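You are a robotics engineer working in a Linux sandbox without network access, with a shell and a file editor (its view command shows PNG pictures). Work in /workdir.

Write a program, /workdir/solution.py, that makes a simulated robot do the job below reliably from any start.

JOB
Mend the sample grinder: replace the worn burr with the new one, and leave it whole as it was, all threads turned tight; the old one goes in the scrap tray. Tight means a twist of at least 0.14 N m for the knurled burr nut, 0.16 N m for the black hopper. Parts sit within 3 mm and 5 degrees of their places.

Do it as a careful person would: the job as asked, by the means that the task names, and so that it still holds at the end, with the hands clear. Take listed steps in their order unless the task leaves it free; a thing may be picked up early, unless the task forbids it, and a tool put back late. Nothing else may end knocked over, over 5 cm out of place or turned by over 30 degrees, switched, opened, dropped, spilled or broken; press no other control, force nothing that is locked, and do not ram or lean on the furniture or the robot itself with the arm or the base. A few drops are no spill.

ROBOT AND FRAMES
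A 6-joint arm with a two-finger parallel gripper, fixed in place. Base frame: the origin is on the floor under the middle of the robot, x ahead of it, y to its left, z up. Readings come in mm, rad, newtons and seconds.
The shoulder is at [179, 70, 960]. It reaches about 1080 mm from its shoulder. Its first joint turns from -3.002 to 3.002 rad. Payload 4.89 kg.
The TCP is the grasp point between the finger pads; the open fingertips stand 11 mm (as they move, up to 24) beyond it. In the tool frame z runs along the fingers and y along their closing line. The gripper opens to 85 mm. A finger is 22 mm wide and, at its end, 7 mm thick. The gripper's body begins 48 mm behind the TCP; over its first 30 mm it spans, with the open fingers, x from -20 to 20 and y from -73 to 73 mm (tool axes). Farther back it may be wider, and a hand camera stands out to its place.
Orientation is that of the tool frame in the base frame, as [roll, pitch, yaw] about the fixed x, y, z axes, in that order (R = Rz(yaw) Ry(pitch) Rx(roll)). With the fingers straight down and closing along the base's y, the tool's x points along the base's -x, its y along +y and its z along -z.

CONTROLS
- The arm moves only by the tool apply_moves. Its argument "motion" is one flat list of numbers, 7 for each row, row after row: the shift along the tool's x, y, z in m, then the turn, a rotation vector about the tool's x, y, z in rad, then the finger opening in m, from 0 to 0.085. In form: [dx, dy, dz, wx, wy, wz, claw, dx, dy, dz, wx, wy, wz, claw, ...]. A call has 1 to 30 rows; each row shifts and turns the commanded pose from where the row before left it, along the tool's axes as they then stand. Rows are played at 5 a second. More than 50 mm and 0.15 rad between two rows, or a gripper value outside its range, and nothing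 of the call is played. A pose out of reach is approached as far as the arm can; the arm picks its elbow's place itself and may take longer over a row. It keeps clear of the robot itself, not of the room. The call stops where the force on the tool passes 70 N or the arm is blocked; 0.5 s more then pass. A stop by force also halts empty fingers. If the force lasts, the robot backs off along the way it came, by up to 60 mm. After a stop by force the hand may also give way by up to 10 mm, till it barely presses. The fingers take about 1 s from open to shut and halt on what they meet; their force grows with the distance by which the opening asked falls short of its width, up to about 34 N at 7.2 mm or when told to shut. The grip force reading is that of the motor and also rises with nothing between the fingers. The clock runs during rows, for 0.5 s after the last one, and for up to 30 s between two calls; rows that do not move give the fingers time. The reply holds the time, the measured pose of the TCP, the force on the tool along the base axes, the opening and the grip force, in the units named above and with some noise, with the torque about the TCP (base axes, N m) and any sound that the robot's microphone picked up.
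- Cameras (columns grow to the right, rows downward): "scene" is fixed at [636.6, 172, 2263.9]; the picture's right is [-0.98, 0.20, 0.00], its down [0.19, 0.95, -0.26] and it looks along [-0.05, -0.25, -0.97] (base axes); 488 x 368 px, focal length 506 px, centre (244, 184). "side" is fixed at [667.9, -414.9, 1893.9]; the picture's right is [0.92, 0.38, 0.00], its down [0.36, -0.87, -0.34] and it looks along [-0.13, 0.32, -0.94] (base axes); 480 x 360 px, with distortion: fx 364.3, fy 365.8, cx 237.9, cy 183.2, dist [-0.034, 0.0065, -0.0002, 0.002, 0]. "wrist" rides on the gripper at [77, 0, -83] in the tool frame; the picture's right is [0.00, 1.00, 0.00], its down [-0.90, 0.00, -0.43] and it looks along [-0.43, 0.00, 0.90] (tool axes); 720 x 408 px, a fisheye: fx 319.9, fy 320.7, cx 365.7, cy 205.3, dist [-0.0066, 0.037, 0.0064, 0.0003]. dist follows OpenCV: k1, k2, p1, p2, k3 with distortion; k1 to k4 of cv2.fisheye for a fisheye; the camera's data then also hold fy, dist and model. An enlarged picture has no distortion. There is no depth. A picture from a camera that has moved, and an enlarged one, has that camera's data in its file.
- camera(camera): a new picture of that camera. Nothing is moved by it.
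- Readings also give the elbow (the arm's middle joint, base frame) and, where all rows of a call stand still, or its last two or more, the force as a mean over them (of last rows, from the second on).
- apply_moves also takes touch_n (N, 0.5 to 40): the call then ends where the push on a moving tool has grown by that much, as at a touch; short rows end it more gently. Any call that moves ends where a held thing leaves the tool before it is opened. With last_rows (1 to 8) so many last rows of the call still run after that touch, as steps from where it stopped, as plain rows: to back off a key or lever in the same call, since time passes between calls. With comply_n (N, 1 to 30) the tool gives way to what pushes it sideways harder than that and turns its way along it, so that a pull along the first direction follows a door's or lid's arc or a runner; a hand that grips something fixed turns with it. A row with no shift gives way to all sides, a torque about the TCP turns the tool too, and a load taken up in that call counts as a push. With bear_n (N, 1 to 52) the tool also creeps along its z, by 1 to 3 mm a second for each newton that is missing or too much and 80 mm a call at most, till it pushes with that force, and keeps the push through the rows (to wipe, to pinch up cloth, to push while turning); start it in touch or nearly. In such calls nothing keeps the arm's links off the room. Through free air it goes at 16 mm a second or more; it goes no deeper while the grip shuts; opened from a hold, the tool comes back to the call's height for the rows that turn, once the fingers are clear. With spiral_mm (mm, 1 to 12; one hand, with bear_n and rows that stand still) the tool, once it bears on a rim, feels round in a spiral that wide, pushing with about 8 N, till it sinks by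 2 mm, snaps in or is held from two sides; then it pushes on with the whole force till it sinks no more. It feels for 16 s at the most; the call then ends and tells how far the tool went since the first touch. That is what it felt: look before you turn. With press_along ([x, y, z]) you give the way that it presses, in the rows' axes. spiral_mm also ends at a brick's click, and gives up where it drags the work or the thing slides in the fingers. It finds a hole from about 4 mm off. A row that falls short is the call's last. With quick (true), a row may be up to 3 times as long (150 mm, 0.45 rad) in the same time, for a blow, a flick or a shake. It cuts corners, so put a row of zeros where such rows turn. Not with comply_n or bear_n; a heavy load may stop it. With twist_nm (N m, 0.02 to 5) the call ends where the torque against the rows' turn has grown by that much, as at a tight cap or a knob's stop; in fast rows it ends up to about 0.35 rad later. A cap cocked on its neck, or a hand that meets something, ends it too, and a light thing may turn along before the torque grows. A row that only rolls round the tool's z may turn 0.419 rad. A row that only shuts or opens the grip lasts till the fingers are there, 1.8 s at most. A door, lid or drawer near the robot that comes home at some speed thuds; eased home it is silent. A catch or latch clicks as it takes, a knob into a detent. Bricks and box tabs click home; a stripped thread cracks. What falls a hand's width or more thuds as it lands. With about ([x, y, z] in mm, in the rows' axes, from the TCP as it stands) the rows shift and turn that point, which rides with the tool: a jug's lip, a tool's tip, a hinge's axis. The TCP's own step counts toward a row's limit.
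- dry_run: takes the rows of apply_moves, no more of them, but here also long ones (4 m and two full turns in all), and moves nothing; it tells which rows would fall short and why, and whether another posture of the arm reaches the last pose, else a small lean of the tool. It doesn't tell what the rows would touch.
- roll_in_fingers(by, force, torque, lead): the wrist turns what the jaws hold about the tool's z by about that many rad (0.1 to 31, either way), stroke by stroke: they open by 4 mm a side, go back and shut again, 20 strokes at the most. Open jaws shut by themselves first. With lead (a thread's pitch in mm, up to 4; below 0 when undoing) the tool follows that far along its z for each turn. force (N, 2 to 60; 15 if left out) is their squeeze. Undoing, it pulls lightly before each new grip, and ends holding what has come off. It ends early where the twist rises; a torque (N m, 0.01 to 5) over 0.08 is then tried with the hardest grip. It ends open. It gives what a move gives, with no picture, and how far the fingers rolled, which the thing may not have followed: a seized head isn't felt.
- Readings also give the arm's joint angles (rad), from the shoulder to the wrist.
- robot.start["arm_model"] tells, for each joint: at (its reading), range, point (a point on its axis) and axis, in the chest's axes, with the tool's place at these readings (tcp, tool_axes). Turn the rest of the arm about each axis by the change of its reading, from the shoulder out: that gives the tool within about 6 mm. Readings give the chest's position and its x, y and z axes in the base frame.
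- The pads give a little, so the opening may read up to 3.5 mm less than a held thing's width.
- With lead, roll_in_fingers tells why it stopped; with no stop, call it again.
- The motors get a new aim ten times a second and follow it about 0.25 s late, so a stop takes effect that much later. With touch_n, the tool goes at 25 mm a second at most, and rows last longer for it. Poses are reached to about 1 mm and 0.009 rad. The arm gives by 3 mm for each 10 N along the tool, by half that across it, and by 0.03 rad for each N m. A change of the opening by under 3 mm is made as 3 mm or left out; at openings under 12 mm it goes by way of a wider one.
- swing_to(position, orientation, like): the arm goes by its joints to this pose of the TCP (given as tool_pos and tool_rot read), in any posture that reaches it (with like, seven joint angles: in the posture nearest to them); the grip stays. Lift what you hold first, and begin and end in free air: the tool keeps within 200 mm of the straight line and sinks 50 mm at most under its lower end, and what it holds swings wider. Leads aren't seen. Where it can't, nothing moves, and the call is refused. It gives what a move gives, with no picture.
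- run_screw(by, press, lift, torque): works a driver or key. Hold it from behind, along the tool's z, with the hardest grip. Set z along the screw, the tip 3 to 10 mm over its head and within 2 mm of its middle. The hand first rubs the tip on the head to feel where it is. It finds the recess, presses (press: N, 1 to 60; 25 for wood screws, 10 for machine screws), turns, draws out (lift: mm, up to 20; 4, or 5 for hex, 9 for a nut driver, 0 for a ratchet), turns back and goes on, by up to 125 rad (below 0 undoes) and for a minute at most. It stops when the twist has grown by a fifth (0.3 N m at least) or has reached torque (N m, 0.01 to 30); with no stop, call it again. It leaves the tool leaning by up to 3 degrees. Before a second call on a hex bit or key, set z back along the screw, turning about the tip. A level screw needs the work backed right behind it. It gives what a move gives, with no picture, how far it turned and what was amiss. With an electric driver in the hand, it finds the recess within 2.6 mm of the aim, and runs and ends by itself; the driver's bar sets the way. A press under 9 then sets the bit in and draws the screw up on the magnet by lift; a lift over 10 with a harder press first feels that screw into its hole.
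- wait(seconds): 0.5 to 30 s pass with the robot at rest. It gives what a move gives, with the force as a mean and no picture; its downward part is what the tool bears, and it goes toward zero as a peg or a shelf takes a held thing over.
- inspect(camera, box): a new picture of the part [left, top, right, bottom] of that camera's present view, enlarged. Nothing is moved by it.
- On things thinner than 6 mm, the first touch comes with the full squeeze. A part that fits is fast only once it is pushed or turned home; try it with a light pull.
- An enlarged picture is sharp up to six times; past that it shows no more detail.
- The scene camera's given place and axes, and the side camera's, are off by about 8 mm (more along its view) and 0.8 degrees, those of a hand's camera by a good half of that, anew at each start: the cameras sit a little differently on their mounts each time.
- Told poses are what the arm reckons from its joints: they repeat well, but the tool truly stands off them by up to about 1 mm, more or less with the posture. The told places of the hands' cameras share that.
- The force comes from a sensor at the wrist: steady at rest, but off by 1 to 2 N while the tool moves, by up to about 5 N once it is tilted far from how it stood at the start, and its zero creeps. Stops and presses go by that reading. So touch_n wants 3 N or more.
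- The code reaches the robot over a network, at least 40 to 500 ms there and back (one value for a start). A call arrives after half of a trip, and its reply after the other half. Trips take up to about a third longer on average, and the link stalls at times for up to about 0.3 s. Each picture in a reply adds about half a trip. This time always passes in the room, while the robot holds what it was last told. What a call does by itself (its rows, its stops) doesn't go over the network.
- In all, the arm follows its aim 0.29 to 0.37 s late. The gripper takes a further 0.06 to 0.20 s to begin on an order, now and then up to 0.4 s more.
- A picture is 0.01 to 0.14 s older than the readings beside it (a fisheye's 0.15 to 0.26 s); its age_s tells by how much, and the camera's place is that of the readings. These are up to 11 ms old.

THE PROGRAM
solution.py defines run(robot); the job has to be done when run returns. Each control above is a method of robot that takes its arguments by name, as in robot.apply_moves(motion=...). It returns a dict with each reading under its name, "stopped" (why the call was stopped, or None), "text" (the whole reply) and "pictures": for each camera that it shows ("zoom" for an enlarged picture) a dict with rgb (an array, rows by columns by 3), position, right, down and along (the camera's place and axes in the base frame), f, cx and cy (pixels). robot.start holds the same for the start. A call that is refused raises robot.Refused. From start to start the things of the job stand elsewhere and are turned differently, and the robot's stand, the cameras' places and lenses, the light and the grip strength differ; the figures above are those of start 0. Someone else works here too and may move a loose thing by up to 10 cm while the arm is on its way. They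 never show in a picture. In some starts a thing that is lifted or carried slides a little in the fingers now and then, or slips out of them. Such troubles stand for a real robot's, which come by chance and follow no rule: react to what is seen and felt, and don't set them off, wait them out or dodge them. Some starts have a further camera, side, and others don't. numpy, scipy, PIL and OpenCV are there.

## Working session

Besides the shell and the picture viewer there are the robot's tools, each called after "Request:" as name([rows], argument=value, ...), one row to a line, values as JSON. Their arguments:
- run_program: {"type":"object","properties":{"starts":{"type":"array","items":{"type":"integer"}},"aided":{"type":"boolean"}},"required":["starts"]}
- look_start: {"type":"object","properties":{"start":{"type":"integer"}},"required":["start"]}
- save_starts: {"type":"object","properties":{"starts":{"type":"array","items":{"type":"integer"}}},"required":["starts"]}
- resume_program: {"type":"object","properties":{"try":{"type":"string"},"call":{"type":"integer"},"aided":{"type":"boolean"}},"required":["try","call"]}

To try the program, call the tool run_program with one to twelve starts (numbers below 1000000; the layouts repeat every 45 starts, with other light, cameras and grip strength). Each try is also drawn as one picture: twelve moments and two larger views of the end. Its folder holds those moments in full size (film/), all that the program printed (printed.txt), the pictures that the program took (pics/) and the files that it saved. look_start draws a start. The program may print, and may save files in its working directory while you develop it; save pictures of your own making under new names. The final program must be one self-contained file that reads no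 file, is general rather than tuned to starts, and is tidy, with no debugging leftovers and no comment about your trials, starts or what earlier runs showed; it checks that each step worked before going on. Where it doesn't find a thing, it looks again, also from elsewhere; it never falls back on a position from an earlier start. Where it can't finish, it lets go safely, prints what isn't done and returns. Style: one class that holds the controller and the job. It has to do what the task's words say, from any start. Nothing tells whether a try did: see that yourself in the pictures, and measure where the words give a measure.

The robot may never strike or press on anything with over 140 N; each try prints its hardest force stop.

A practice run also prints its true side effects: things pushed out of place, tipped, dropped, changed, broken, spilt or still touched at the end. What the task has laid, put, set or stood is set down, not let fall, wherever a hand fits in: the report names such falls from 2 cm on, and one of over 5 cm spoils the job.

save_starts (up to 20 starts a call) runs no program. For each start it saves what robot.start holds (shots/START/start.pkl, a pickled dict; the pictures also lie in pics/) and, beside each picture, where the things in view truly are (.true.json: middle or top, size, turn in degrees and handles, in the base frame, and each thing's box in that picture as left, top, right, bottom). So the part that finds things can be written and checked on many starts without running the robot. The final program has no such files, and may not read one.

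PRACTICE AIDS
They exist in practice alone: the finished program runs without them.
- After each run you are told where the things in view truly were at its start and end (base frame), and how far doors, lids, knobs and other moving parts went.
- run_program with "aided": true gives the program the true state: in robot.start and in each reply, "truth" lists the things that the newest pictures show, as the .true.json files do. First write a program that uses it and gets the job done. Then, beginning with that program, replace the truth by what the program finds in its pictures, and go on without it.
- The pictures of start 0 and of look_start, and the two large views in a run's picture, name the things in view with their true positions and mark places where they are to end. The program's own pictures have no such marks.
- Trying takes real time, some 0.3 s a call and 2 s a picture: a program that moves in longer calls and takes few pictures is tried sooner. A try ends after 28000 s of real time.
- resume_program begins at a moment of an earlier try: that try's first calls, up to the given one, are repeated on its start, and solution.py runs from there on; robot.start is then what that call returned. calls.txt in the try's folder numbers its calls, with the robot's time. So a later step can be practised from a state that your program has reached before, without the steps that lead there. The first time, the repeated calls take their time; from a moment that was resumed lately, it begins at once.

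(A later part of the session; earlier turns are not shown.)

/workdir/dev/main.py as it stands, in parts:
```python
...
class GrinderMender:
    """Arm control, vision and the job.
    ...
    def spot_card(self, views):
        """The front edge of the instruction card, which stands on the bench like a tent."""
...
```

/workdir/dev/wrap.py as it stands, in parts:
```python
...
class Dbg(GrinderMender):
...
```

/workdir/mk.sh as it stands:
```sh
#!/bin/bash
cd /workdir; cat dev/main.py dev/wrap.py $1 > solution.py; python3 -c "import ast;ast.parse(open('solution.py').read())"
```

```bash
cd /workdir && sed -n 421,1000p dev/main.py
```

```text
        radius = max(part.radii)
        guess = foot + part.height * normals[0]
        view = self.close_up(guess, radius + search + 2)
        if view is None:
            return None
        origin = self.camera_pose(view)[0]
        options = []
        for normal in normals:
            for lift in lifts:
                middle = guess + (origin - guess) * lift / (origin - guess)[2]
                points = self.grid(middle, radius + search + 2, .4 + .004 * radius, normal)
                score = self.roundness(view, part.radii, points) * (np.linalg.norm(points - middle, axis=-1) <= search)
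                options.append((score.max(), points[np.unravel_index(score.argmax(), score.shape)], normal))
        roundness, centre, normal = max(options, key=lambda option: option[0])
        centre, normal, quality = self.fit_face(view, part.radii, centre, normal, free_tilt)
        self.note(name, roundness, quality, view, centre, normal)
        if roundness < .35 or quality < .6 or not self.colour_fits(view, name, centre, normal):
            return None
        return Record(foot=centre - part.height * normal, normal=normal, centre=centre, view=view, origin=origin)

    def note(self, *a):
        pass

    def levelled(self, name, sight, height):
        """A measured part's foot, given how high over the bench that is."""
        ray = sight.centre - sight.origin
        top = self.bench + height + PARTS[name].height
        return self.on_bench(sight.origin + ray * (top - sight.origin[2]) / ray[2], height)

    def spot_faces(self, view, name, foot, search):
        """Likely feet of a part, at the given foot's height, in a plain picture."""
        part = PARTS[name]
        top = foot + part.height * UP
        points = self.grid(top, search + max(part.radii), .8)
        score = self.roundness(view, part.radii, points)
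        return [point - part.height * UP for point in self.peaks(score, points, 3, 15, .3)]

    def vantage(self, target, twist, in_tool):
        """A pose clear of obstacles from which the target lies at a given place in the tool's frame, or farther."""
        for extra in range(0, 200, 20):
            offset = np.array(in_tool, float) + extra * UP
            rotation = self.orient(self.heading(target) + twist)
            pose = self.within_reach(target - rotation @ offset, rotation, offset)
            if self.gaps(*pose).min(initial=99) > 12:
                break
        return pose

    # ---- The bench

    @staticmethod
    def hue(rgb):
        """Redness, yellowness and brightness on a logarithmic scale."""
        red, green, blue = np.moveaxis(np.log(rgb + 6), -1, 0)
        return np.stack([red - green, green - blue, red], -1)

    def wood_colour(self, view):
        points = self.grid(self.axis, 300, 4)
        rgb, seen = self.sample(view, points)
        hue = self.hue(rgb)[seen & (np.linalg.norm(points - self.axis, axis=-1) > 90)]
        hue = hue[hue[:, 2] > np.percentile(hue[:, 2], 90) - .9]
        warmth = hue[:, 0] + hue[:, 1]
        return np.median(hue[np.abs(warmth - np.percentile(warmth, 85)) < .12], 0)

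    def woodiness(self, views, points):
        """How much each point looks like bare bench in at least one of the views (0 to 1)."""
        best = 0
        for view in views:
            rgb, seen = self.sample(view, points)
            red, yellow, bright = np.moveaxis(self.hue(rgb) - self.wood, -1, 0)
            unlike = np.sqrt(((red + yellow) / .27) ** 2 + ((red - yellow) / .25) ** 2 + (np.minimum(bright + .7, 0) / .45) ** 2)
            best = np.maximum(best, np.clip(1.5 - unlike, 0, 1) * seen)
        return best.astype(np.float32)

    def match_boxes(self, points, boxes, angles, bias=0.):
        """The best pose of a pattern of boxes, each given as a map and its left, right, near and far edge."""
        step = points[0, 1, 0] - points[0, 0, 0]
        offsets = self.grid(0, 1.3 * max(np.abs(edges).max() for _, edges in boxes), step)
        best = Record(score=-np.inf)
        for angle in angles:
            axes = Rotation.from_rotvec(angle * UP).as_matrix()
            x, y, _ = np.moveaxis(offsets @ axes, -1, 0)
            score = bias
            for layer, (left, right, near, far) in boxes:
                inside = ((x >= left) & (x <= right) & (y >= near) & (y <= far)).astype(np.float32)
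                score = score + cv2.filter2D(layer, -1, inside / inside.sum(), borderType=cv2.BORDER_CONSTANT)
            if score.max() > best.score:
                best = Record(score=score.max(), centre=points[np.unravel_index(score.argmax(), score.shape)], axes=axes)
        return best

    def spot_tray(self, views, centre, search):
        points = self.grid(self.on_bench(centre, 12), search + 80, 4)
        wood = self.woodiness(views, points)
        boxes = [(-wood, (-50, 50, -38, 38))] + [(wood / 4, edges) for edges in (
            (-55, 55, 50, 62), (-55, 55, -62, -50), (62, 74, -42, 42), (-74, -62, -42, 42))]
        near_grinder = np.linalg.norm((points - self.axis)[..., :2], axis=-1) < 95
        tray = self.match_boxes(points, boxes, np.arange(0, np.pi, .13), -1. * near_grinder)
        return tray if tray.score > .55 else None

    def spot_card(self, views):
        """The front edge of the instruction card, which stands on the bench like a tent."""
        points = self.grid(self.axis, 520, 8)
        wood = self.woodiness(views, points)
        bright = np.max([self.hue(rgb)[..., 2] * seen for rgb, seen in (self.sample(view, points) for view in views)], 0)
        paper = ((1 - wood) * np.clip(2.5 * (bright - self.wood[2]) + 1, 0, 1)).astype(np.float32)
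        boxes = [(paper, (-205, 205, 30, 130)), (paper / 2, (-205, 205, 0, 24)), (wood / 2, (-205, 205, -24, 0))]
        card = self.match_boxes(points, boxes, np.arange(0, 2 * np.pi, .06))
        return card if card.score > 1 else None

    def spot_loose(self, views, name):
        """Likely feet of a part anywhere on the bench: spots unlike wood with wood around them."""
        part = PARTS[name]
        points = self.grid(self.on_bench(self.axis, part.height), 480, 2)
        wood = self.woodiness(views, points)
        distance = np.linalg.norm(self.grid(0, part.outer + 30, 2), axis=-1)
        face = (distance <= part.radii[0]) & (distance >= part.radii[1] - 3)
        around = (distance > part.outer + 8) & (distance < part.outer + 28)
        score = cv2.filter2D(wood, -1, around / around.sum() - face / face.sum())
        for other, foot in self.places.items():
            if other != name:
                score[np.linalg.norm((points - foot)[..., :2], axis=-1) < PARTS[other].outer + 5] = 0
        return [self.on_bench(point) for point in self.peaks(score, points, 4, 60, .2)]

    def survey(self, stations):
        """Plain pictures of the bench from high up; a station is an offset from the grinder and a twist."""
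        views = []
        for x, y, twist in stations:
            self.travel(*self.vantage(self.axis + [x, y, 0], twist, (20, 0, 340)))
            views.append(self.snapshot())
        return views

    def chart_bench(self, views):
        """Map how far each point of the bench is from anything that is not bare wood."""
        points = self.grid(self.axis, 480, 4)
        bare = cv2.medianBlur(self.woodiness(views, points), 3) > .55
        room = 4 * cv2.distanceTransform(np.pad(bare, 1).astype(np.uint8), cv2.DIST_L2, 5)[1:-1, 1:-1]
        self.chart = Record(points=points[::3, ::3].reshape(-1, 3), room=room[::3, ::3].ravel())

    def wide_survey(self):
        return self.survey([(-150, 120, -1.5), (-150, -40, 1.), (180, -40, 1.), (180, 120, -1.5)])

    def find_tray(self):
        """Look at the tray where it was, and over the whole bench if it is not there."""
        for attempt, twist in enumerate((0., 1.3, -1.3, 0.)):
            if self.tray is None or attempt >= 2:
                self.tray = self.spot_tray(self.wide_survey(), self.axis, 420) or self.tray
            if self.tray is not None:
                self.travel(*self.vantage(self.tray.centre, twist, (45, 0, 220)))
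                tray = self.spot_tray([self.snapshot()], self.tray.centre, 130)
                if tray is not None:
                    self.tray = tray
                    return
        raise RuntimeError('the scrap tray was not found')

    def look_for(self, name, near, twist):
        """Look from above for a part that stands on the bench near a place."""
        self.travel(*self.vantage(self.on_bench(near, PARTS[name].height), twist, (20, 0, 160)))
        for guess in self.spot_faces(self.snapshot(), name, self.on_bench(near), 130):
            sight = self.measure(name, guess)
            if sight is not None and abs(sight.foot[2] - self.bench) < 10:
                self.places[name] = self.levelled(name, sight, 0)
                return True
        return False

    def find_loose(self, name):
        """Find a part on the bench: where it was, from other sides, then anywhere."""
        if name in self.places:
            near = self.places[name]
            if any(self.look_for(name, near, twist) for twist in (0., 1.6, -1.6)):
                return
        for place in self.spot_loose(self.wide_survey(), name):
            if any(self.look_for(name, place, twist) for twist in (0., 1.6)):
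                return
        raise RuntimeError(f'the {name} was not found standing on the bench')

    def free_spots(self, name):
        """Places to put a part aside, the best first."""
        outer = PARTS[name].outer
        points, room = self.chart.points, self.chart.room - outer
        for x, y, radius, height in self.obstacles(name):
            room = np.minimum(room, np.hypot(points[:, 0] - x, points[:, 1] - y) - radius - outer - .15 * height)
        reach = np.linalg.norm((points - self.base)[:, :2], axis=1)
        score = np.minimum(room, 55) - .08 * np.linalg.norm(points - self.axis, axis=1) - .3 * np.maximum(reach - 720, 0)
        score[(room < 5) | (reach > 820)] = -np.inf
        spots = self.peaks(score, points, 12, 30, -np.inf)
        merit = [score[np.linalg.norm(points - spot, axis=1).argmin()] - np.sqrt(self.best_grasp(name, spot, (0,))[0])
                 for spot in spots]
        return [spots[index] for index in np.argsort(merit)[::-1]]

    # ---- The grinder

    def spot_grinders(self, view):
        """Likely places of the grinder: a dark hopper on a light body over a dark plate."""
        origin, axes = self.camera_pose(view)
        points = self.grid(origin + axes[2] * (self.bench - origin[2]) / axes[2, 2], 500, 6)
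        level = cv2.GaussianBlur(np.log(view['rgb'].mean(-1) + 2), (0, 0), .7)
        low, high = np.percentile(level, [3, 97])
        view = dict(view, level=np.clip((level - low) / (high - low), 0, 1).astype(np.float32))
        toward = self.unit((origin - points) * [1, 1, 0])

        def light(offsets):
            return np.array([self.sample(view, points + offset, 'level')[0] for offset in offsets])

        hopper = light(np.vstack([self.circle(22, height) for height in (150, 185, 218)])).mean(0)
        body = light([47 * (np.cos(angle) * toward + np.sin(angle) * np.cross(UP, toward)) + height * UP
                      for angle in np.linspace(-1.4, 1.4, 7) for height in (105, 125)]).mean(0)
        rim = light(self.circle(88, 8, 24))
        plate = np.mean([np.roll(rim, shift, 0) for shift in (-2, -1, 1, 2)], 0).min(0)
        score = (1.5 * body - hopper - .5 * plate) * self.sample(view, points + 130 * UP)[1]
        score[np.linalg.norm(points - self.base, axis=-1) > 950] = 0
        return self.peaks(score, points, 2, 70, .5)

    def find_grinder(self):
        """Find the grinder with the fixed cameras and confirm it by the nut inside the hopper."""
        nut = PARTS['nut']
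        cameras = [camera for camera in ('scene', 'side') if camera in self.robot.start['pictures']]
        self.rise(max(self.bench + 340 - self.aim[0][2], 0), 40)
        for twist in (0., 1.5, -1.5):
            for camera in cameras + ['wrist']:
                for place in self.spot_grinders(self.snapshot(camera)):
                    self.travel(*self.vantage(self.on_bench(place, nut.seat), twist, (65, 0, 175)))
                    for guess in self.spot_faces(self.snapshot(), 'nut', self.on_bench(place, nut.seat), 70):
                        sight = self.measure('nut', guess, lifts=range(-45, 46, 15))
                        if sight is not None and abs(sight.foot[2] - guess[2]) < 60:
                            self.bench = sight.foot[2] - nut.seat
                            self.axis = self.on_bench(sight.foot)
                            return
        raise RuntimeError('the grinder was not found')

    def calibrate(self, sights, nut_top, certainty):
        """Solve for the wrist camera's true mount and the nut's place from several sights of the nut."""
        def misfit(state):
            errors = [state[:6] / [5, 5, 12, .01, .01, .01], [(state[8] - nut_top) / certainty, (state[9] - 1) / .01]]
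            for view, seen in sights:
                origin, axes = self.camera_pose(view, state[:6])
                expected = axes @ (state[6:9] - origin)
                distance = np.linalg.norm(expected)
                errors += [(expected - self.unit(seen) * distance) / .15, [distance - state[9] * np.linalg.norm(seen)]]
            return np.concatenate(errors)

        start = np.r_[self.mount, self.axis[:2], nut_top, 1]
        state = least_squares(misfit, start, loss='soft_l1', f_scale=2, x_scale=[1, 1, 1, .005, .005, .005, 1, 1, 1, .01]).x
        self.mount = state[:6]
        self.bench = state[8] - PARTS['nut'].seat - PARTS['nut'].height
        self.axis = self.on_bench(state[6:9])
        return np.median(np.abs(misfit(state)[8:]))

    def study_grinder(self):
        """Circle over the grinder to calibrate the camera, and touch the hopper for the heights.

        Returns the plain pictures of the bench that were taken on the way.
        """
        nut, hopper = PARTS['nut'], PARTS['hopper']
        sights, views = [], []
        for twist, in_tool in ((2.35, (40, 0, 185)), (.8, (60, 45, 185)), (-.8, (45, 0, 185)), (-2.35, (60, -45, 185)),
                               (-2.35, (35, 0, 95)), (-.8, (80, 0, 90)), (.8, (35, 0, 90))):
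            foot = self.on_bench(self.axis, nut.seat)
            self.travel(*self.vantage(foot + nut.height * UP, twist, in_tool))
            if len(views) < 4:
                views.append(self.snapshot())
            sight = self.measure('nut', foot, 14, (-12, 0, 12))
            if sight is not None:
                sights.append((sight.view, self.camera_pose(sight.view)[1] @ (sight.centre - sight.origin)))
                self.calibrate(sights, foot[2] + nut.height, 15)
        if len(sights) < 5:
            raise InterruptedError('the nut was not seen from enough sides')
        rim = hopper.seat + hopper.height
        self.claw = 50.
        rotation = self.orient(self.heading(self.axis))
< truncated lines 269-270 >
...l(self.on_bench(self.axis, rim - 10), rotation, 3.5):
            raise InterruptedError("the hopper's rim was not felt")
        position, rotation = self.tool_pose()
        rim_height = position[2] - 20.7 * np.linalg.norm(rotation[2, 2]) - 11 * np.hypot(*rotation[:2, 2])
        self.rise(15)
        if self.calibrate(sights, rim_height - rim + nut.seat + nut.height, .2) > 2:
            raise InterruptedError('the sights of the nut do not agree')
        return views

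    def look_at_grinder(self, twist=None):
        """Measure the grinder's axis afresh."""
        name = 'nut' if 'nut' in self.stack else 'neck'
        part = PARTS[name]
        below = PARTS[self.held].grip if self.held else 24
        distance = self.stack_height() - part.seat + below + 14
        first = self.twist() if twist is None else twist
        for twist, extra in ((first, 0), (first, 90), (first - np.copysign(1.6, first), 90)):
            foot = self.on_bench(self.axis, part.seat)
            self.travel(*self.vantage(foot, twist, (66, 0, distance + extra)))
            for guess in self.spot_faces(self.snapshot(), name, foot, 130) if extra else [foot]:
                sight = self.measure(name, guess)
                if sight is not None and abs(sight.foot[2] - foot[2]) < 12:
                    self.axis = self.on_bench(self.levelled(name, sight, part.seat))
                    return
        raise InterruptedError('the grinder was not seen')

    def look_on_grinder(self, name):
        """A part's sight if it is on the grinder's axis, else None."""
        part = PARTS[name]
        foot = self.on_bench(self.axis, part.seat)
        top = max(self.stack_height(), part.seat + part.height + 12)
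        first = self.twist()
        for twist in (first, first - np.copysign(1.4, first)):
            self.travel(*self.vantage(foot, twist, (30, 0, top - part.seat + 36)))
            sight = self.measure(name, foot, 10, (0, 6, 12, 24, 36), free_tilt=True)
            if sight is not None and -6 < sight.foot[2] - foot[2] < 60:
                return sight
        return None

    def sits_well(self, name, sight):
        error = sight.foot - self.on_bench(self.axis, PARTS[name].seat)
        return np.linalg.norm(error[:2]) < 2.5 and abs(error[2]) < 2.5 and sight.normal[2] > np.cos(.07)

    # ---- Handling

    def grasp_pose(self, name, foot, twist, lean=0.):
        rotation = self.orient(self.heading(foot) + twist) @ Rotation.from_rotvec([0, lean, 0]).as_matrix()
        tips = foot + (PARTS[name].grip - 22 + 12 * abs(np.sin(lean))) * UP
        return tips - (22 - 8 * abs(np.sin(lean))) * rotation[:, 2], rotation

    def best_grasp(self, name, foot, leans=(0, .08, -.08, .16, -.16, .3, -.3), ignore=None):
        """The cost and the pose of the grasp that keeps best clear of the things around."""
        held, self.held = self.held, None
        options = []
        for twist in np.linspace(-2.8, 2.8, 15):
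            for lean in leans:
                pose = self.grasp_pose(name, foot, twist, lean)
                short = np.linalg.norm(self.within_reach(*pose)[1] - pose[1])
                cost = self.crowding(*pose, PARTS[name].width + 16, ignore or name)
                options.append((cost + 10 * twist ** 2 + 3000 * abs(lean) + 40000 * short, pose))
        self.held = held
        return min(options, key=lambda option: option[0])

    def take_hold(self, name, foot):
        """Note that a part whose foot was at the given place now goes with the tool."""
        position, rotation = self.tool_pose()
        self.held, self.hold = name, Record(foot=(foot - position) @ rotation, normal=UP @ rotation)
        self.places.pop(name, None)
        if name in self.stack:
            self.stack.remove(name)

    def look_in_hand(self):
        """Measure how the part really sits between the fingers."""
        position, rotation = self.tool_pose()
        foot, normal = position + rotation @ self.hold.foot, rotation @ self.hold.normal
        tilted = [Rotation.from_rotvec(angle * rotation[:, 1]).apply(normal) for angle in (0, .13, -.13, .26, -.26, .4, -.4)]
        sight = (self.measure(self.held, foot, 5, (0,), tilted[:1], True)
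                 or self.measure(self.held, foot, 16, (0, -6, -12, -18, 6), tilted, True))
        if sight is not None:
            self.hold = Record(foot=(sight.foot - position) @ rotation, normal=sight.normal @ rotation)
        return sight is not None

    def carry_pose(self, foot, twist):
        """The tool's pose that has the held part upright with its foot at the given place."""
        rotation = self.orient(self.heading(foot) + twist)
        rotation = Rotation.from_rotvec(self.swing(rotation @ self.hold.normal, UP)).as_matrix() @ rotation
        return foot - rotation @ self.hold.foot, rotation

    def held_foot(self):
        position, rotation = self.tool_pose()
        return position + rotation @ self.hold.foot

    def pick(self, name):
        """Pick up a part from the bench."""
        part = PARTS[name]
        self.claw = 85.
        self.find_loose(name)
        foot = self.places[name]
        position, rotation = self.best_grasp(name, foot)[1]
        self.claw = min(part.width + 20, 85)
        self.travel(position + (part.height - part.grip + 38) * UP, rotation)
        sight = self.measure(name, foot, 12)
        if sight is None:
            raise InterruptedError(f'the {name} is no longer where it was')
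        self.places[name] = self.levelled(name, sight, 0)
        position = position + self.places[name] - foot
        self.glide((np.r_[position[:2], self.aim[0][2]], rotation))
        if self.feel(position, rotation, 5.):
            raise InterruptedError(f'the fingers met something on their way to the {name}')
        self.grip(name)
        self.take_hold(name, self.places[name])
        self.rise(30)

    def set_down(self, foot, twist):
        """Lower the held part onto a level place and let go. Returns False if it lands on something else."""
        name = self.held
        self.travel(*self.carry_pose(foot + 32 * UP, twist))
        self.look_in_hand()
        touched = self.feel(*self.carry_pose(foot - 8 * UP, twist))
        landed = self.held_foot()
        if not touched or landed[2] > foot[2] + 7:
            self.rise(35)
            return False
        self.release(name)
        self.places[name] = np.r_[landed[:2], foot[2]]
        self.rise(PARTS[name].height - PARTS[name].grip + 40, 25)
        return True

    def put_aside(self):
        """Stand the held part on a spot that is seen to be bare."""
        name = self.held
        part = PARTS[name]
        for least in (.85, .5):
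            for spot in self.free_spots(name)[:4]:
                twist = self.yaw_and_lean(*self.best_grasp(name, spot, (0,))[1])[0] - self.heading(spot)
                self.travel(*self.vantage(spot, twist, (70, 0, part.grip + 100)))
                bare = self.woodiness([self.snapshot()], self.grid(spot, part.outer + 10, 2))
                self.note('bare', np.percentile(cv2.blur(bare, (9, 9)), 2))
                if np.percentile(cv2.blur(bare, (9, 9)), 2) > least and self.set_down(spot, twist):
                    return
        raise RuntimeError(f'there is no free place for the {name}')

    def put_in_tray(self):
        name = self.held
        self.find_tray()
        foot = self.on_bench(self.tray.centre, TRAY_FLOOR)
        twists = np.linspace(-2.4, 2.4, 17)
        poses = [self.within_reach(*self.carry_pose(foot, twist)) for twist in twists]
        costs = [self.crowding(*pose, 50, 'tray') + 10 * twist ** 2 + 60 * abs(pose[1][:, 1] @ self.tray.axes[:, 1])
                 for twist, pose in zip(twists, poses)]
        if not self.set_down(foot, twists[np.argmin(costs)]):
            raise InterruptedError('the worn burr did not reach the floor of the tray')

    def lies_in_tray(self, name):
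        self.claw = 85.
        self.find_tray()
        foot = self.on_bench(self.tray.centre, TRAY_FLOOR)
        sight = self.measure(name, foot, 45)
        if sight is None:
            return False
        self.places[name] = self.levelled(name, sight, TRAY_FLOOR)
        return bool((np.abs((self.places[name] - foot) @ self.tray.axes)[:2] < [45, 33]).all())

    # ---- Threads and fits

    def reach_for(self, name, height, twist):
        """Bring the open fingers around a part on the grinder and grip it."""
        part = PARTS[name]
        position, rotation = self.grasp_pose(name, self.on_bench(self.axis, height), twist)
        self.claw = part.width + 18
        self.travel(self.on_bench(position, max(self.stack_height(), height + part.height) + 36), rotation)
        if self.feel(position, rotation, 5.) and self.aim[0][2] > position[2] + 3:
            raise InterruptedError(f'the fingers met something on their way to the {name}')
        self.grip(name)

    def regrip(self, name, twist):
        """Let go of a part on its thread, wind the wrist back and grip it again, centred on the axis."""
        height = self.tool_pose()[0][2]
        self.release(name)
        self.roll(self.twist() - twist)
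        self.glide((np.r_[self.axis[:2], height], self.orient(self.heading(self.axis) + twist)))
        self.grip(name)

    def unscrew(self, name, height):
        """Turn a gripped part until a light pull lifts it."""
        part = PARTS[name]
        lead = 2 * STROKE * part.pitch / (2 * np.pi)
        strokes = int((part.seat + part.thread - height) / lead) + 1
        for stroke in range(1, max(strokes, 1) + 7):
            if self.roll(-2 * STROKE, part.pitch, twist_nm=.4) and stroke > strokes + 2:
                break
            if stroke >= strokes and not self.feel(self.aim[0] + 7 * UP, self.aim[1], 5.):
                return
            self.regrip(name, -STROKE)
        raise InterruptedError(f'the {name} does not come off')

    def tighten(self, name):
        """Turn a seated part in small steps to its torque. Returns the greatest torque reached."""
        part = PARTS[name]
        self.regrip(name, 1.)
        zero = np.mean([self.robot.wait(seconds=.5)['ft_torque'][2] for _ in range(2)])
        torque = greatest = 0.
        for _ in range(30):
            self.roll(np.clip(.5 * (part.torque - greatest) / .65, .025, .07))
            torque = self.reading['ft_torque'][2] - zero
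            greatest = max(greatest, torque)
            self.note('torque', torque)
            if torque >= part.torque:
                break
        return greatest

    def screw_on(self, name, height):
        """Run a gripped part, whose foot is at the given height, down its thread and tighten it."""
        part = PARTS[name]
        seated = self.tool_pose()[0][2] - height + part.seat
        for _ in range(int(part.thread / part.pitch * np.pi / STROKE) + 5):
            left = self.tool_pose()[0][2] - seated
            if self.roll(self.twist() + STROKE, part.pitch, .35 if left > part.pitch + 1 else .15, twist_nm=.08):
                if self.tool_pose()[0][2] - seated > 2:
                    self.regrip(name, 1.)
                    if self.roll(1., part.pitch, .08, twist_nm=.1):
                        raise InterruptedError(f'the {name} binds before it is home')
                elif self.tighten(name) > part.tight + .02:
                    return
            self.regrip(name, STROKE)
        raise InterruptedError(f'the {name} does not come tight')

    def insert(self, name, twist):
        """Lower the held part over the shaft, to its seat or to the start of its thread."""
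        part = PARTS[name]
        home = self.on_bench(self.axis, part.seat + part.thread)
        self.travel(*self.carry_pose(self.on_bench(home, self.stack_height() + 5), twist))
        position, rotation = self.carry_pose(home - 4 * UP, twist)
        searches = 0
        for _ in range(6):
            before = self.held_foot()[2]
            self.feel(position, rotation)
            if self.held_foot()[2] < home[2] + 1.8:
                return
            if before - self.held_foot()[2] < .7:
                searches += 1
                if searches > 2:
                    break
                self.play(self.pause(4), bear_n=8, spiral_mm=2 * searches + 1)
                self.aim = self.tool_pose()[0], self.aim[1]
            position = np.r_[self.tool_pose()[0][:2], position[2]]
        raise InterruptedError(f'the {name} does not go on')

    # ---- The job

    def prepare(self):
        """Find the grinder, the tray, the new burr and room to put parts aside."""
        self.find_grinder()
        views = self.study_grinder()
        self.claw = 85.
        views += self.survey([(170, 60, 0.), (-130, 90, 0.)])
        self.wood = np.median([self.wood_colour(view) for view in views], 0)
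        self.card = self.spot_card(views)
        self.tray = self.spot_tray(views, self.axis, 420)
        self.chart_bench(views)
        for place in self.spot_loose(views, 'new burr')[:1]:
            self.places['new burr'] = place
        self.find_loose('new burr')
        if self.tray is None:
            self.find_tray()

    def lift_off(self, name):
        """Take a part off the grinder. Returns False if it is not on it."""
        part = PARTS[name]
        twist = -STROKE if part.thread else 0.
        self.look_at_grinder(twist)
        sight = self.look_on_grinder(name)
        if sight is None:
            return False
        height = part.seat if self.sits_well(name, sight) else sight.foot[2] - self.bench
        self.reach_for(name, height, twist)
        if part.thread:
            self.unscrew(name, height)
        self.take_hold(name, self.tool_pose()[0] - part.grip * UP)
        self.rise(max(self.bench + self.stack_height() + 10 - self.held_foot()[2], 5), 8)
        return True

    def remove(self, name):
        if self.held != name and not self.lift_off(name):
            if name not in self.places:
                raise InterruptedError(f'the {name} was not seen on the grinder')
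            if name == 'worn burr' and self.lies_in_tray(name):
                return
            self.pick(name)
        if name != 'worn burr':
            self.put_aside()
            return
        self.put_in_tray()
        if not self.lies_in_tray(name):
            raise InterruptedError('the worn burr was not seen in the tray')

    def held_squarely(self):
        """Whether the held part sits so that it can be fitted, and turned if it has a thread."""
        part = PARTS[self.held]
        x, y, z = self.hold.foot
        tilt = np.arccos(-self.hold.normal[2])
        if part.thread:
            return np.hypot(x, y) < 1.6 and tilt < .035 and -2 < z - part.grip < 5
        return np.hypot(x, y) < 9 and tilt < .35 and -4 < z - part.grip < 8

    def fit(self, name):
        part = PARTS[name]
        twist = STROKE if part.thread else 0.
        if self.held != name:
            self.pick(name)
        self.look_at_grinder(twist)
```

```bash
cd /workdir && sed -n 1000,1050p dev/main.py; sed -n 685,693p dev/main.py; cat dev/t5.py; cat dev/t3.py; ls runs | tail -30
```

```text
        self.look_at_grinder(twist)
        if not (self.look_in_hand() and self.held_squarely()):
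            self.put_aside()
            raise InterruptedError(f'the {name} sat badly in the fingers')
        self.insert(name, twist)
        height = self.held_foot()[2] - self.bench
        self.held = None
        self.stack.append(name)
        if part.thread:
            self.screw_on(name, height)
        self.release(name)
        self.rise(45, 20)
        sight = self.look_on_grinder(name)
        if sight is None or not self.sits_well(name, sight):
            raise InterruptedError(f'the {name} does not sit well')

    def clear_hand(self):
        """After a mishap, open empty fingers and lift the tool clear."""
        if not self.held:
            self.set_claw(min(self.reading['opening'] + 20, 85))
        below = PARTS[self.held].grip if self.held else 24
        self.rise(max(self.bench + self.stack_height() + below + 15 - self.aim[0][2], 5))

    def attempt(self, step, *arguments):
        for _ in range(ATTEMPTS):
            try:
                return step(*arguments)
            except InterruptedError as trouble:
                print(f'Trying again: {trouble}.')
                self.clear_hand()
        raise RuntimeError('a step failed again and again')

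    def run(self):
        steps = [('find the things', self.prepare)]
        steps += [(f'take off the {name}', self.remove, name) for name in ('hopper', 'ring', 'nut', 'worn burr')]
        steps += [(f'fit the {name}', self.fit, name) for name in ('new burr', 'nut', 'ring', 'hopper')]
        try:
            while steps:
                self.attempt(*steps[0][1:])
                steps.pop(0)
            print('The grinder is mended.')
        except (RuntimeError, InterruptedError, self.robot.Refused) as trouble:
            print(f'Giving up: {trouble}. Not done: {", ".join(step[0] for step in steps)}.')
        self.clear_hand()


def run(robot):
    GrinderMender(robot).run()
            raise InterruptedError('the nut was not seen from enough sides')
        rim = hopper.seat + hopper.height
        self.claw = 50.
        rotation = self.orient(self.heading(self.axis))
        self.travel(self.on_bench(self.axis, rim + 48), rotation)
        if not self.feel(self.on_bench(self.axis, rim - 10), rotation, 3.5):
            raise InterruptedError("the hopper's rim was not felt")
        position, rotation = self.tool_pose()
        rim_height = position[2] - 20.7 * np.linalg.norm(rotation[2, 2]) - 11 * np.hypot(*rotation[:2, 2])
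import sys,pickle,time; sys.path.insert(0,'dev')
from main import *
from t2 import calib
np.set_printoptions(precision=2,suppress=True,linewidth=170)
for s in (1,3,6,8,12,14,17,19):
    d=pickle.load(open(f'runs/010_start{s}/data.pkl','rb')); v,N=calib(d); T=d['truth']
    g=GrinderMender(Record(start=pickle.load(open(f'shots/{s}/start.pkl','rb')))); g.mount=v.mount; g.axis=g.on_bench(N)
    t0=time.time()
    views=[g.make_view(c,True) for c in d['high']]
    g.wood=np.median([g.wood_colour(w) for w in views],0)
    g.card=g.spot_card(views); g.tray=g.spot_tray(views,g.axis,420); g.chart_bench(views); t1=time.time()
    B=g.spot_loose(views,'new burr'); g.places['new burr']=B[0]
    print(s,'card',g.card.score,g.card.centre+96*g.card.axes[:,1],g.card.axes[:2,1],T.get('grinder leaflet',{}).get('centre'),'tray',round(g.tray.score,2),g.tray.centre-T['scrap']['top'],'burr',[round(np.linalg.norm((b-T['new burr']['centre'])[:2])) for b in B])
    t2=g.spot_tray([g.make_view(d['tray_high'],True)],g.tray.centre,130); print('   tray close',t2 and (t2.score,t2.centre-T['scrap']['top']), 'faces',[(b-T['new burr']['centre'])[:2] for b in g.spot_faces(g.make_view(d['burr_high'],True),'new burr',B[0],130)])
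    for n in ('hopper','ring','nut'):
        g.stack.remove(n); sp=g.free_spots(n); g.places[n]=sp[0]; print('   ',n,sp[0][:2],round(g.best_grasp(n,sp[0],(0,))[0]),end='')
    c,p=g.best_grasp('new burr',B[0]); print('  burr',round(c),g.yaw_and_lean(*p)[0]-g.heading(B[0]),g.yaw_and_lean(*p)[1],'t',round(t1-t0,1),round(time.time()-t1,1))
print(g.upper_arm,g.forearm,g.side_offset,g.wrist_offset,g.hand_length)
import sys,pickle,time,json; sys.path.insert(0,'dev')
from vis import *
from t2 import calib
from scipy.signal import find_peaks
np.set_printoptions(precision=2,suppress=True,linewidth=170)
def load(f):
    c=json.load(open(f+'.json')); c={k:(np.array(x) if isinstance(x,list) else x) for k,x in c.items()}
    c['rgb']=cv2.imread(f+'.png')[...,::-1].copy(); return c
def radial(v,w,c,r0,rmax):
    g=v.grid(np.array(c,float),8,.3); g2=v.grid(np.array(c,float),rmax+8,.3)
    m=v.roundness(w,r0,g2); m[np.linalg.norm(g2-c,axis=-1)>7]=0; i=np.unravel_index(m.argmax(),m.shape)
    ce=v.fit_face(w,r0,g2[i],free='xy')[0]
    a=np.linspace(0,6.28,180); r=np.arange(1,rmax,.05)
    P=ce+np.stack([np.cos(a),np.sin(a),0*a],-1)[:,None]*r[:,None]
    t,seen=v.sample(w,P,'tone'); t=cv2.GaussianBlur(t,(0,0),2); s=np.minimum(np.linalg.norm(np.gradient(t,r,axis=1),axis=-1),5).mean(0)
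    pk=find_peaks(s,prominence=.4)[0]; return ce,[(round(r[k],2),round(float(s[k]),1)) for k in pk]
if __name__=='__main__':
    v=V()
    for name,f,c,r0,rm in [('ring','runs/006_start0/pics/034_zoom',[605,-262,1077],[26,22],32),('ring','runs/006_start0/pics/052_zoom',[620,-80,942],[26,22],32),
        ('neck','runs/007_start0/pics/159_zoom',[605,-262,1057],[31,27],40),('body','runs/007_start0/pics/158_wrist',[605,-262,1045],[45],65),('burr','runs/003_start0/pics/017_zoom',[485,-97,934],[11,4.4],20),('worn','runs/007_start0/pics/140_zoom',[605,-262,1077],[11],20)]:
        print(name,*radial(v,v.view(load(f),True),c,r0,rm))
    for s in (3,14):
        d=pickle.load(open(f'runs/010_start{s}/data.pkl','rb')); v,N=calib(d)
        print('hopper',*radial(v,v.view(d['cal'][0],True),N+[0,0,39],[28.7],34))
        print('nut',*radial(v,v.view(d['cal'][5],True),N,[10.3],14))
        B=np.array(d['truth']['new burr']['centre'])+[0,0,12]
        print('burr',B,*radial(v,v.view(d['burr_high_zoom'],True),B,[11,4.4],20))
        for h in (100,110,120,130,136): print('body',h,*radial(v,v.view(d['high'][0],True),np.r_[N[:2],910+h],[52],66))
002_start0
003_start0
004_start0
005_start0
006_start0
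007_start0
008_start0
009_start0
010_start1
010_start10
010_start12
010_start14
010_start17
010_start19
010_start3
010_start6
010_start8
010_start9
```

```bash
cd /workdir && python3 - <<'E'
s=open('dev/wrap.py').read()
s=s.replace("def run(robot):\n    spy","""def _card(s,views):
    pickle.dump(dict(views=[{k:(v.astype(np.uint8) if k=='rgb' else v) for k,v in w.items() if k!='tone'} for w in views],mount=s.mount,axis=s.axis,bench=s.bench,truth=s.robot.truth),open('survey.pkl','wb'))
    return GrinderMender.spot_card(s,views)
Dbg.spot_card=_card
def run(robot):
    spy""")
open('dev/wrap.py','w').write(s)
E
./mk.sh
```

```text
(no output)
```

Request:
run_program(starts=[0,1,2,3,5,9,12,15], aided=true)

```text
start 0: the program ran to its end; ended at 445 s after 241 calls; force stops 2, the hardest at 75 N; side effects: none; picture: runs/011_start0/film.png
truly, at the start (base frame, mm): sample grinder middle [604.0, -240.0, 999.0], turned -179.0 degrees; new burr middle [485.0, -97.0, 922.0], turned -167.0 degrees; red cutting ring middle [605.0, -262.0, 1061.0], turned -179.0 degrees; knurled burr nut middle [605.0, -262.0, 1084.0], turned -179.0 degrees; black hopper middle [605.0, -262.0, 1088.0], turned -179.0 degrees; worn burr middle [605.0, -262.0, 1065.0], turned -179.0 degrees; scrap top [790.0, -180.0, 914.0], turned -153.0 degrees
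truly, at the end (base frame, mm): sample grinder middle [608.0, -237.0, 999.0], turned 178.0 degrees; new burr middle [485.0, -97.0, 922.0], turned -167.0 degrees; red cutting ring middle [460.0, -153.0, 926.0], turned -157.0 degrees; knurled burr nut middle [448.0, -345.0, 917.0], turned -78.0 degrees; black hopper middle [557.0, -82.0, 952.0], turned -140.0 degrees; worn burr middle [794.0, -183.0, 926.0], turned 158.0 degrees; scrap top [790.0, -180.0, 914.0], turned -153.0 degrees; scrap tray middle [790.0, -180.0, 921.0], turned -153.0 degrees; grinder leaflet middle [652.0, -485.0, 1043.0], turned -176.0 degrees; top sink unit drawer middle [846.0, -272.0, 777.0], slid to 0.0 (shut 0.0, open 475.0)
truly, parts that move: top sink unit drawer slides from 0 (shut) to 475 (open) mm: 0 at the start, 0 to 0 on the way, 0 at the end; second sink unit drawer slides from 0 (shut) to 475 (open) mm: 0 at the start, 0 to 0 on the way, 0 at the end
Trying again: the fingers did not get hold of the worn burr.
Trying again: the fingers did not get hold of the worn burr.
Trying again: the worn burr slipped out of the fingers.
Trying again: stopped in row 15: the force on the tool passed its limit at 70 N (the readings are from after the stop); the commanded pose is now the measured one.
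Trying again: the new burr is no longer where it was.
Trying again: the new burr is no longer where it was.
Trying again: the new burr is no longer where it was.
Trying again: stopped in row 16: the force on the tool passed its limit at 75 N (the readings are from after the stop); the commanded pose is now the measured one.
Trying again: the new burr is no longer where it was.
Giving up: a step failed again and again. Not done: fit the new burr, fit the nut, fit the ring, fit the hopper.
cpu 7

start 1: the program ran to its end; ended at 501 s after 230 calls; force stops 1, the hardest at 70 N; side effects: none; picture: runs/011_start1/film.png
truly, at the start (base frame, mm): sample grinder middle [658.0, -380.0, 999.0], turned -180.0 degrees; new burr middle [550.0, -195.0, 922.0], turned -132.0 degrees; red cutting ring middle [658.0, -402.0, 1061.0], turned -180.0 degrees; knurled burr nut middle [658.0, -402.0, 1084.0], turned -180.0 degrees; black hopper middle [658.0, -402.0, 1088.0], turned -180.0 degrees; worn burr middle [658.0, -402.0, 1065.0], turned -180.0 degrees; scrap top [757.0, -221.0, 914.0], turned -164.0 degrees
truly, at the end (base frame, mm): sample grinder middle [659.0, -380.0, 999.0], turned 180.0 degrees; new burr middle [550.0, -195.0, 922.0], turned -132.0 degrees; red cutting ring middle [479.0, -307.0, 926.0], turned 173.0 degrees; knurled burr nut middle [466.0, -413.0, 917.0], turned -125.0 degrees; black hopper middle [625.0, -212.0, 952.0], turned -142.0 degrees; worn burr middle [759.0, -229.0, 926.0], turned 136.0 degrees; scrap top [757.0, -221.0, 914.0], turned -164.0 degrees; scrap tray middle [757.0, -221.0, 921.0], turned -164.0 degrees; grinder leaflet middle [650.0, -603.0, 1043.0], turned -177.0 degrees; top sink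 unit drawer middle [846.0, -372.0, 777.0], slid to 0.0 (shut 0.0, open 475.0)
truly, parts that move: top sink unit drawer slides from 0 (shut) to 475 (open) mm: 0 at the start, 0 to 0 on the way, 0 at the end; second sink unit drawer slides from 0 (shut) to 475 (open) mm: 0 at the start, 0 to 0 on the way, 0 at the end
Trying again: stopped in row 2: the held thing left the tool; the commanded pose is now the measured one.
Trying again: stopped in row 14: the force on the tool passed its limit at 70 N (the readings are from after the stop); the commanded pose is now the measured one.
Trying again: the new burr is no longer where it was.
Trying again: the new burr is no longer where it was.
Trying again: the new burr is no longer where it was.
Trying again: the new burr is no longer where it was.
Trying again: the new burr is no longer where it was.
Giving up: a step failed again and again. Not done: fit the new burr, fit the nut, fit the ring, fit the hopper.
cpu 8

start 2: the program ran to its end; ended at 422 s after 230 calls; force stops 0; side effects: none; picture: runs/011_start2/film.png
truly, at the start (base frame, mm): sample grinder middle [671.0, -225.0, 999.0], turned 177.0 degrees; new burr middle [558.0, -88.0, 922.0], turned -146.0 degrees; red cutting ring middle [670.0, -247.0, 1061.0], turned 177.0 degrees; knurled burr nut middle [670.0, -247.0, 1084.0], turned 177.0 degrees; black hopper middle [670.0, -247.0, 1088.0], turned 177.0 degrees; scrap top [900.0, -234.0, 914.0], turned -162.0 degrees
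truly, at the end (base frame, mm): sample grinder middle [671.0, -225.0, 999.0], turned 177.0 degrees; new burr middle [670.0, -248.0, 1065.0], turned -153.0 degrees; red cutting ring middle [549.0, -368.0, 926.0], turned -130.0 degrees; knurled burr nut middle [634.0, -79.0, 917.0], turned -119.0 degrees; black hopper middle [730.0, -79.0, 952.0], turned -166.0 degrees; worn burr middle [902.0, -240.0, 926.0], turned 157.0 degrees; scrap top [900.0, -234.0, 914.0], turned -162.0 degrees; grinder leaflet middle [740.0, -519.0, 1043.0], turned 177.0 degrees; scrap tray middle [900.0, -234.0, 921.0], turned -162.0 degrees
truly, parts that move: top sink unit drawer slides from 0 (shut) to 475 (open) mm: 0 at the start, 0 to 0 on the way, 0 at the end; second sink unit drawer slides from 0 (shut) to 475 (open) mm: 0 at the start, 0 to 0 on the way, 0 at the end
Trying again: the new burr does not sit well.
Giving up: the new burr was not found standing on the bench. Not done: fit the new burr, fit the nut, fit the ring, fit the hopper.
cpu 8

start 3: the program ran to its end; ended at 464 s after 296 calls; force stops 0; side effects: sg worn on the floor; sg worn was dropped, not set down; picture: runs/011_start3/film.png
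truly, at the start (base frame, mm): sample grinder middle [563.0, -220.0, 999.0], turned -166.0 degrees; new burr middle [438.0, -292.0, 922.0], turned 66.0 degrees; red cutting ring middle [568.0, -242.0, 1061.0], turned -166.0 degrees; knurled burr nut middle [568.0, -242.0, 1084.0], turned -166.0 degrees; black hopper middle [568.0, -242.0, 1088.0], turned -166.0 degrees; worn burr middle [568.0, -242.0, 1065.0], turned -166.0 degrees; scrap top [731.0, -112.0, 914.0], turned -179.0 degrees; grinder leaflet middle [604.0, -437.0, 1043.0], turned -177.0 degrees
truly, at the end (base frame, mm): sample grinder middle [563.0, -220.0, 999.0], turned -166.0 degrees; new burr middle [438.0, -292.0, 922.0], turned 66.0 degrees; red cutting ring middle [520.0, -74.0, 926.0], turned 139.0 degrees; knurled burr nut middle [784.0, -264.0, 917.0], turned -150.0 degrees; black hopper middle [412.0, -134.0, 952.0], turned -145.0 degrees; scrap top [731.0, -111.0, 914.0], turned -178.0 degrees; scrap tray middle [731.0, -111.0, 921.0], turned -178.0 degrees; top sink unit drawer middle [796.0, -272.0, 777.0], slid to 0.0 (shut 0.0, open 475.0); grinder leaflet middle [604.0, -445.0, 1043.0], turned -175.0 degrees; tea towel middle [1051.0, -320.0, 911.0], its own corners [[846.0, -162.0, 911.0], [843.0, -463.0, 911.0], [1246.0, -472.0, 911.0], [1248.0, -171.0, 911.0]], 100% lying open
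truly, parts that move: top sink unit drawer slides from 0 (shut) to 475 (open) mm: 0 at the start, 0 to 0 on the way, 0 at the end; second sink unit drawer slides from 0 (shut) to 475 (open) mm: 0 at the start, 0 to 0 on the way, 0 at the end
Trying again: the worn burr slipped out of the fingers.
Trying again: the worn burr slipped out of the fingers.
Giving up: the worn burr was not found standing on the bench. Not done: take off the worn burr, fit the new burr, fit the nut, fit the ring, fit the hopper.
cpu 11

start 5: the program ran to its end; ended at 500 s after 268 calls; force stops 1, the hardest at 70 N; side effects: none; picture: runs/011_start5/film.png
truly, at the start (base frame, mm): sample grinder middle [700.0, -309.0, 999.0], turned 173.0 degrees; new burr middle [538.0, -330.0, 922.0], turned -41.0 degrees; red cutting ring middle [697.0, -332.0, 1061.0], turned 173.0 degrees; knurled burr nut middle [697.0, -332.0, 1084.0], turned 173.0 degrees; black hopper middle [697.0, -332.0, 1088.0], turned 173.0 degrees; worn burr middle [697.0, -332.0, 1065.0], turned 173.0 degrees; scrap top [854.0, -300.0, 914.0], turned 173.0 degrees
truly, at the end (base frame, mm): sample grinder middle [700.0, -311.0, 999.0], turned 173.0 degrees; new burr middle [697.0, -334.0, 1065.0], turned -103.0 degrees; red cutting ring middle [506.0, -392.0, 926.0], turned 111.0 degrees; knurled burr nut middle [492.0, -273.0, 917.0], turned -80.0 degrees; black hopper middle [566.0, -189.0, 952.0], turned -160.0 degrees; worn burr middle [857.0, -303.0, 926.0], turned 66.0 degrees; scrap top [854.0, -300.0, 914.0], turned 173.0 degrees; scrap tray middle [854.0, -300.0, 921.0], turned 173.0 degrees; grinder leaflet middle [715.0, -567.0, 1043.0], turned 170.0 degrees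; top sink unit drawer middle [896.0, -372.0, 777.0], slid to 0.0 (shut 0.0, open 475.0)
truly, parts that move: top sink unit drawer slides from 0 (shut) to 475 (open) mm: 0 at the start, 0 to 0 on the way, 0 at the end; second sink unit drawer slides from 0 (shut) to 475 (open) mm: 0 at the start, 0 to 0 on the way, 0 at the end
Trying again: the fingers did not get hold of the worn burr.
Trying again: the new burr does not sit well.
Trying again: the new burr is no longer where it was.
Trying again: the new burr is no longer where it was.
Trying again: the new burr is no longer where it was.
Trying again: stopped in row 7: the force on the tool passed its limit at 70 N (the readings are from after the stop); the commanded pose is now the measured one.
Trying again: the new burr is no longer where it was.
Giving up: a step failed again and again. Not done: fit the new burr, fit the nut, fit the ring, fit the hopper.
cpu 9

start 9: the program ran to its end; ended at 443 s after 288 calls; force stops 0; side effects: none; picture: runs/011_start9/film.png
truly, at the start (base frame, mm): sample grinder middle [782.0, -317.0, 999.0], turned -174.0 degrees; new burr middle [454.0, -386.0, 922.0], turned 140.0 degrees; red cutting ring middle [785.0, -339.0, 1061.0], turned -174.0 degrees; knurled burr nut middle [785.0, -339.0, 1084.0], turned -174.0 degrees; black hopper middle [785.0, -339.0, 1088.0], turned -174.0 degrees; worn burr middle [785.0, -339.0, 1065.0], turned -174.0 degrees; scrap top [602.0, -249.0, 914.0], turned 150.0 degrees
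truly, at the end (base frame, mm): sample grinder middle [783.0, -317.0, 999.0], turned -174.0 degrees; new burr middle [785.0, -340.0, 1065.0], turned 164.0 degrees; red cutting ring middle [473.0, -291.0, 926.0], turned -171.0 degrees; knurled burr nut middle [486.0, -194.0, 917.0], turned 94.0 degrees; black hopper middle [581.0, -411.0, 952.0], turned -164.0 degrees; worn burr middle [601.0, -252.0, 926.0], turned 96.0 degrees; scrap top [602.0, -249.0, 914.0], turned 150.0 degrees; grinder leaflet middle [664.0, -605.0, 1043.0], turned -176.0 degrees; tea towel middle [1101.0, -420.0, 911.0], its own corners [[896.0, -262.0, 911.0], [893.0, -563.0, 911.0], [1296.0, -572.0, 911.0], [1298.0, -271.0, 911.0]], 100% lying open; top sink unit drawer middle [846.0, -372.0, 777.0], slid to 0.0 (shut 0.0, open 475.0); scrap tray middle [602.0, -249.0, 921.0], turned 150.0 degrees
truly, parts that move: top sink unit drawer slides from 0 (shut) to 475 (open) mm: 0 at the start, 0 to 0 on the way, 0 at the end; second sink unit drawer slides from 0 (shut) to 475 (open) mm: 0 at the start, 0 to 0 on the way, 0 at the end
Trying again: the fingers did not get hold of the nut.
Trying again: the new burr does not sit well.
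Giving up: the new burr was not found standing on the bench. Not done: fit the new burr, fit the nut, fit the ring, fit the hopper.
cpu 10

start 12: the program ran to its end; ended at 471 s after 242 calls; force stops 0; side effects: none; picture: runs/011_start12/film.png
truly, at the start (base frame, mm): sample grinder middle [597.0, -367.0, 999.0], turned -179.0 degrees; new burr middle [504.0, -265.0, 922.0], turned -96.0 degrees; red cutting ring middle [598.0, -389.0, 1061.0], turned -179.0 degrees; knurled burr nut middle [598.0, -389.0, 1084.0], turned -179.0 degrees; black hopper middle [598.0, -389.0, 1088.0], turned -179.0 degrees; scrap top [775.0, -256.0, 914.0], turned 173.0 degrees
truly, at the end (base frame, mm): sample grinder middle [598.0, -367.0, 999.0], turned -179.0 degrees; new burr middle [597.0, -389.0, 1065.0], turned -84.0 degrees; red cutting ring middle [514.0, -173.0, 926.0], turned -168.0 degrees; knurled burr nut middle [742.0, -136.0, 917.0], turned -172.0 degrees; black hopper middle [637.0, -173.0, 952.0], turned -137.0 degrees; worn burr middle [778.0, -262.0, 926.0], turned 129.0 degrees; scrap top [775.0, -256.0, 914.0], turned 173.0 degrees; scrap tray middle [775.0, -256.0, 921.0], turned 173.0 degrees; grinder leaflet middle [690.0, -565.0, 1043.0], turned 180.0 degrees; top sink unit drawer middle [896.0, -322.0, 777.0], slid to 0.0 (shut 0.0, open 475.0)
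truly, parts that move: top sink unit drawer slides from 0 (shut) to 475 (open) mm: 0 at the start, 0 to 0 on the way, 0 at the end; second sink unit drawer slides from 0 (shut) to 475 (open) mm: 0 at the start, 0 to 0 on the way, 0 at the end
Trying again: the fingers did not get hold of the nut.
Trying again: the new burr does not sit well.
Giving up: the new burr was not found standing on the bench. Not done: fit the new burr, fit the nut, fit the ring, fit the hopper.
cpu 8

start 15: the program ran to its end; ended at 423 s after 276 calls; force stops 0; side effects: none; picture: runs/011_start15/film.png
truly, at the start (base frame, mm): sample grinder middle [774.0, -298.0, 999.0], turned 179.0 degrees; new burr middle [648.0, -104.0, 922.0], turned 122.0 degrees; red cutting ring middle [774.0, -321.0, 1061.0], turned 179.0 degrees; knurled burr nut middle [774.0, -321.0, 1084.0], turned 179.0 degrees; black hopper middle [774.0, -321.0, 1088.0], turned 179.0 degrees; worn burr middle [774.0, -321.0, 1065.0], turned 179.0 degrees; scrap top [756.0, -106.0, 914.0], turned -172.0 degrees
truly, at the end (base frame, mm): sample grinder middle [774.0, -298.0, 999.0], turned 179.0 degrees; new burr middle [774.0, -321.0, 1065.0], turned 110.0 degrees; red cutting ring middle [557.0, -129.0, 926.0], turned -176.0 degrees; knurled burr nut middle [653.0, -175.0, 917.0], turned -173.0 degrees; black hopper middle [569.0, -261.0, 952.0], turned -167.0 degrees; worn burr middle [758.0, -110.0, 926.0], turned 145.0 degrees; scrap top [756.0, -106.0, 914.0], turned -172.0 degrees; grinder leaflet middle [688.0, -507.0, 1043.0], turned -180.0 degrees; scrap tray middle [756.0, -106.0, 921.0], turned -172.0 degrees; tea towel middle [1151.0, -320.0, 911.0], its own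 corners [[946.0, -162.0, 911.0], [943.0, -463.0, 911.0], [1346.0, -472.0, 911.0], [1348.0, -171.0, 911.0]], 100% lying open; top sink unit drawer middle [896.0, -272.0, 777.0], slid to 0.0 (shut 0.0, open 475.0)
truly, parts that move: top sink unit drawer slides from 0 (shut) to 475 (open) mm: 0 at the start, 0 to 0 on the way, 0 at the end; second sink unit drawer slides from 0 (shut) to 475 (open) mm: 0 at the start, 0 to 0 on the way, 0 at the end
Trying again: the fingers did not get hold of the nut.
Trying again: the new burr is no longer where it was.
Trying again: the new burr does not sit well.
Giving up: the new burr was not found standing on the bench. Not done: fit the new burr, fit the nut, fit the ring, fit the hopper.
cpu 11
```

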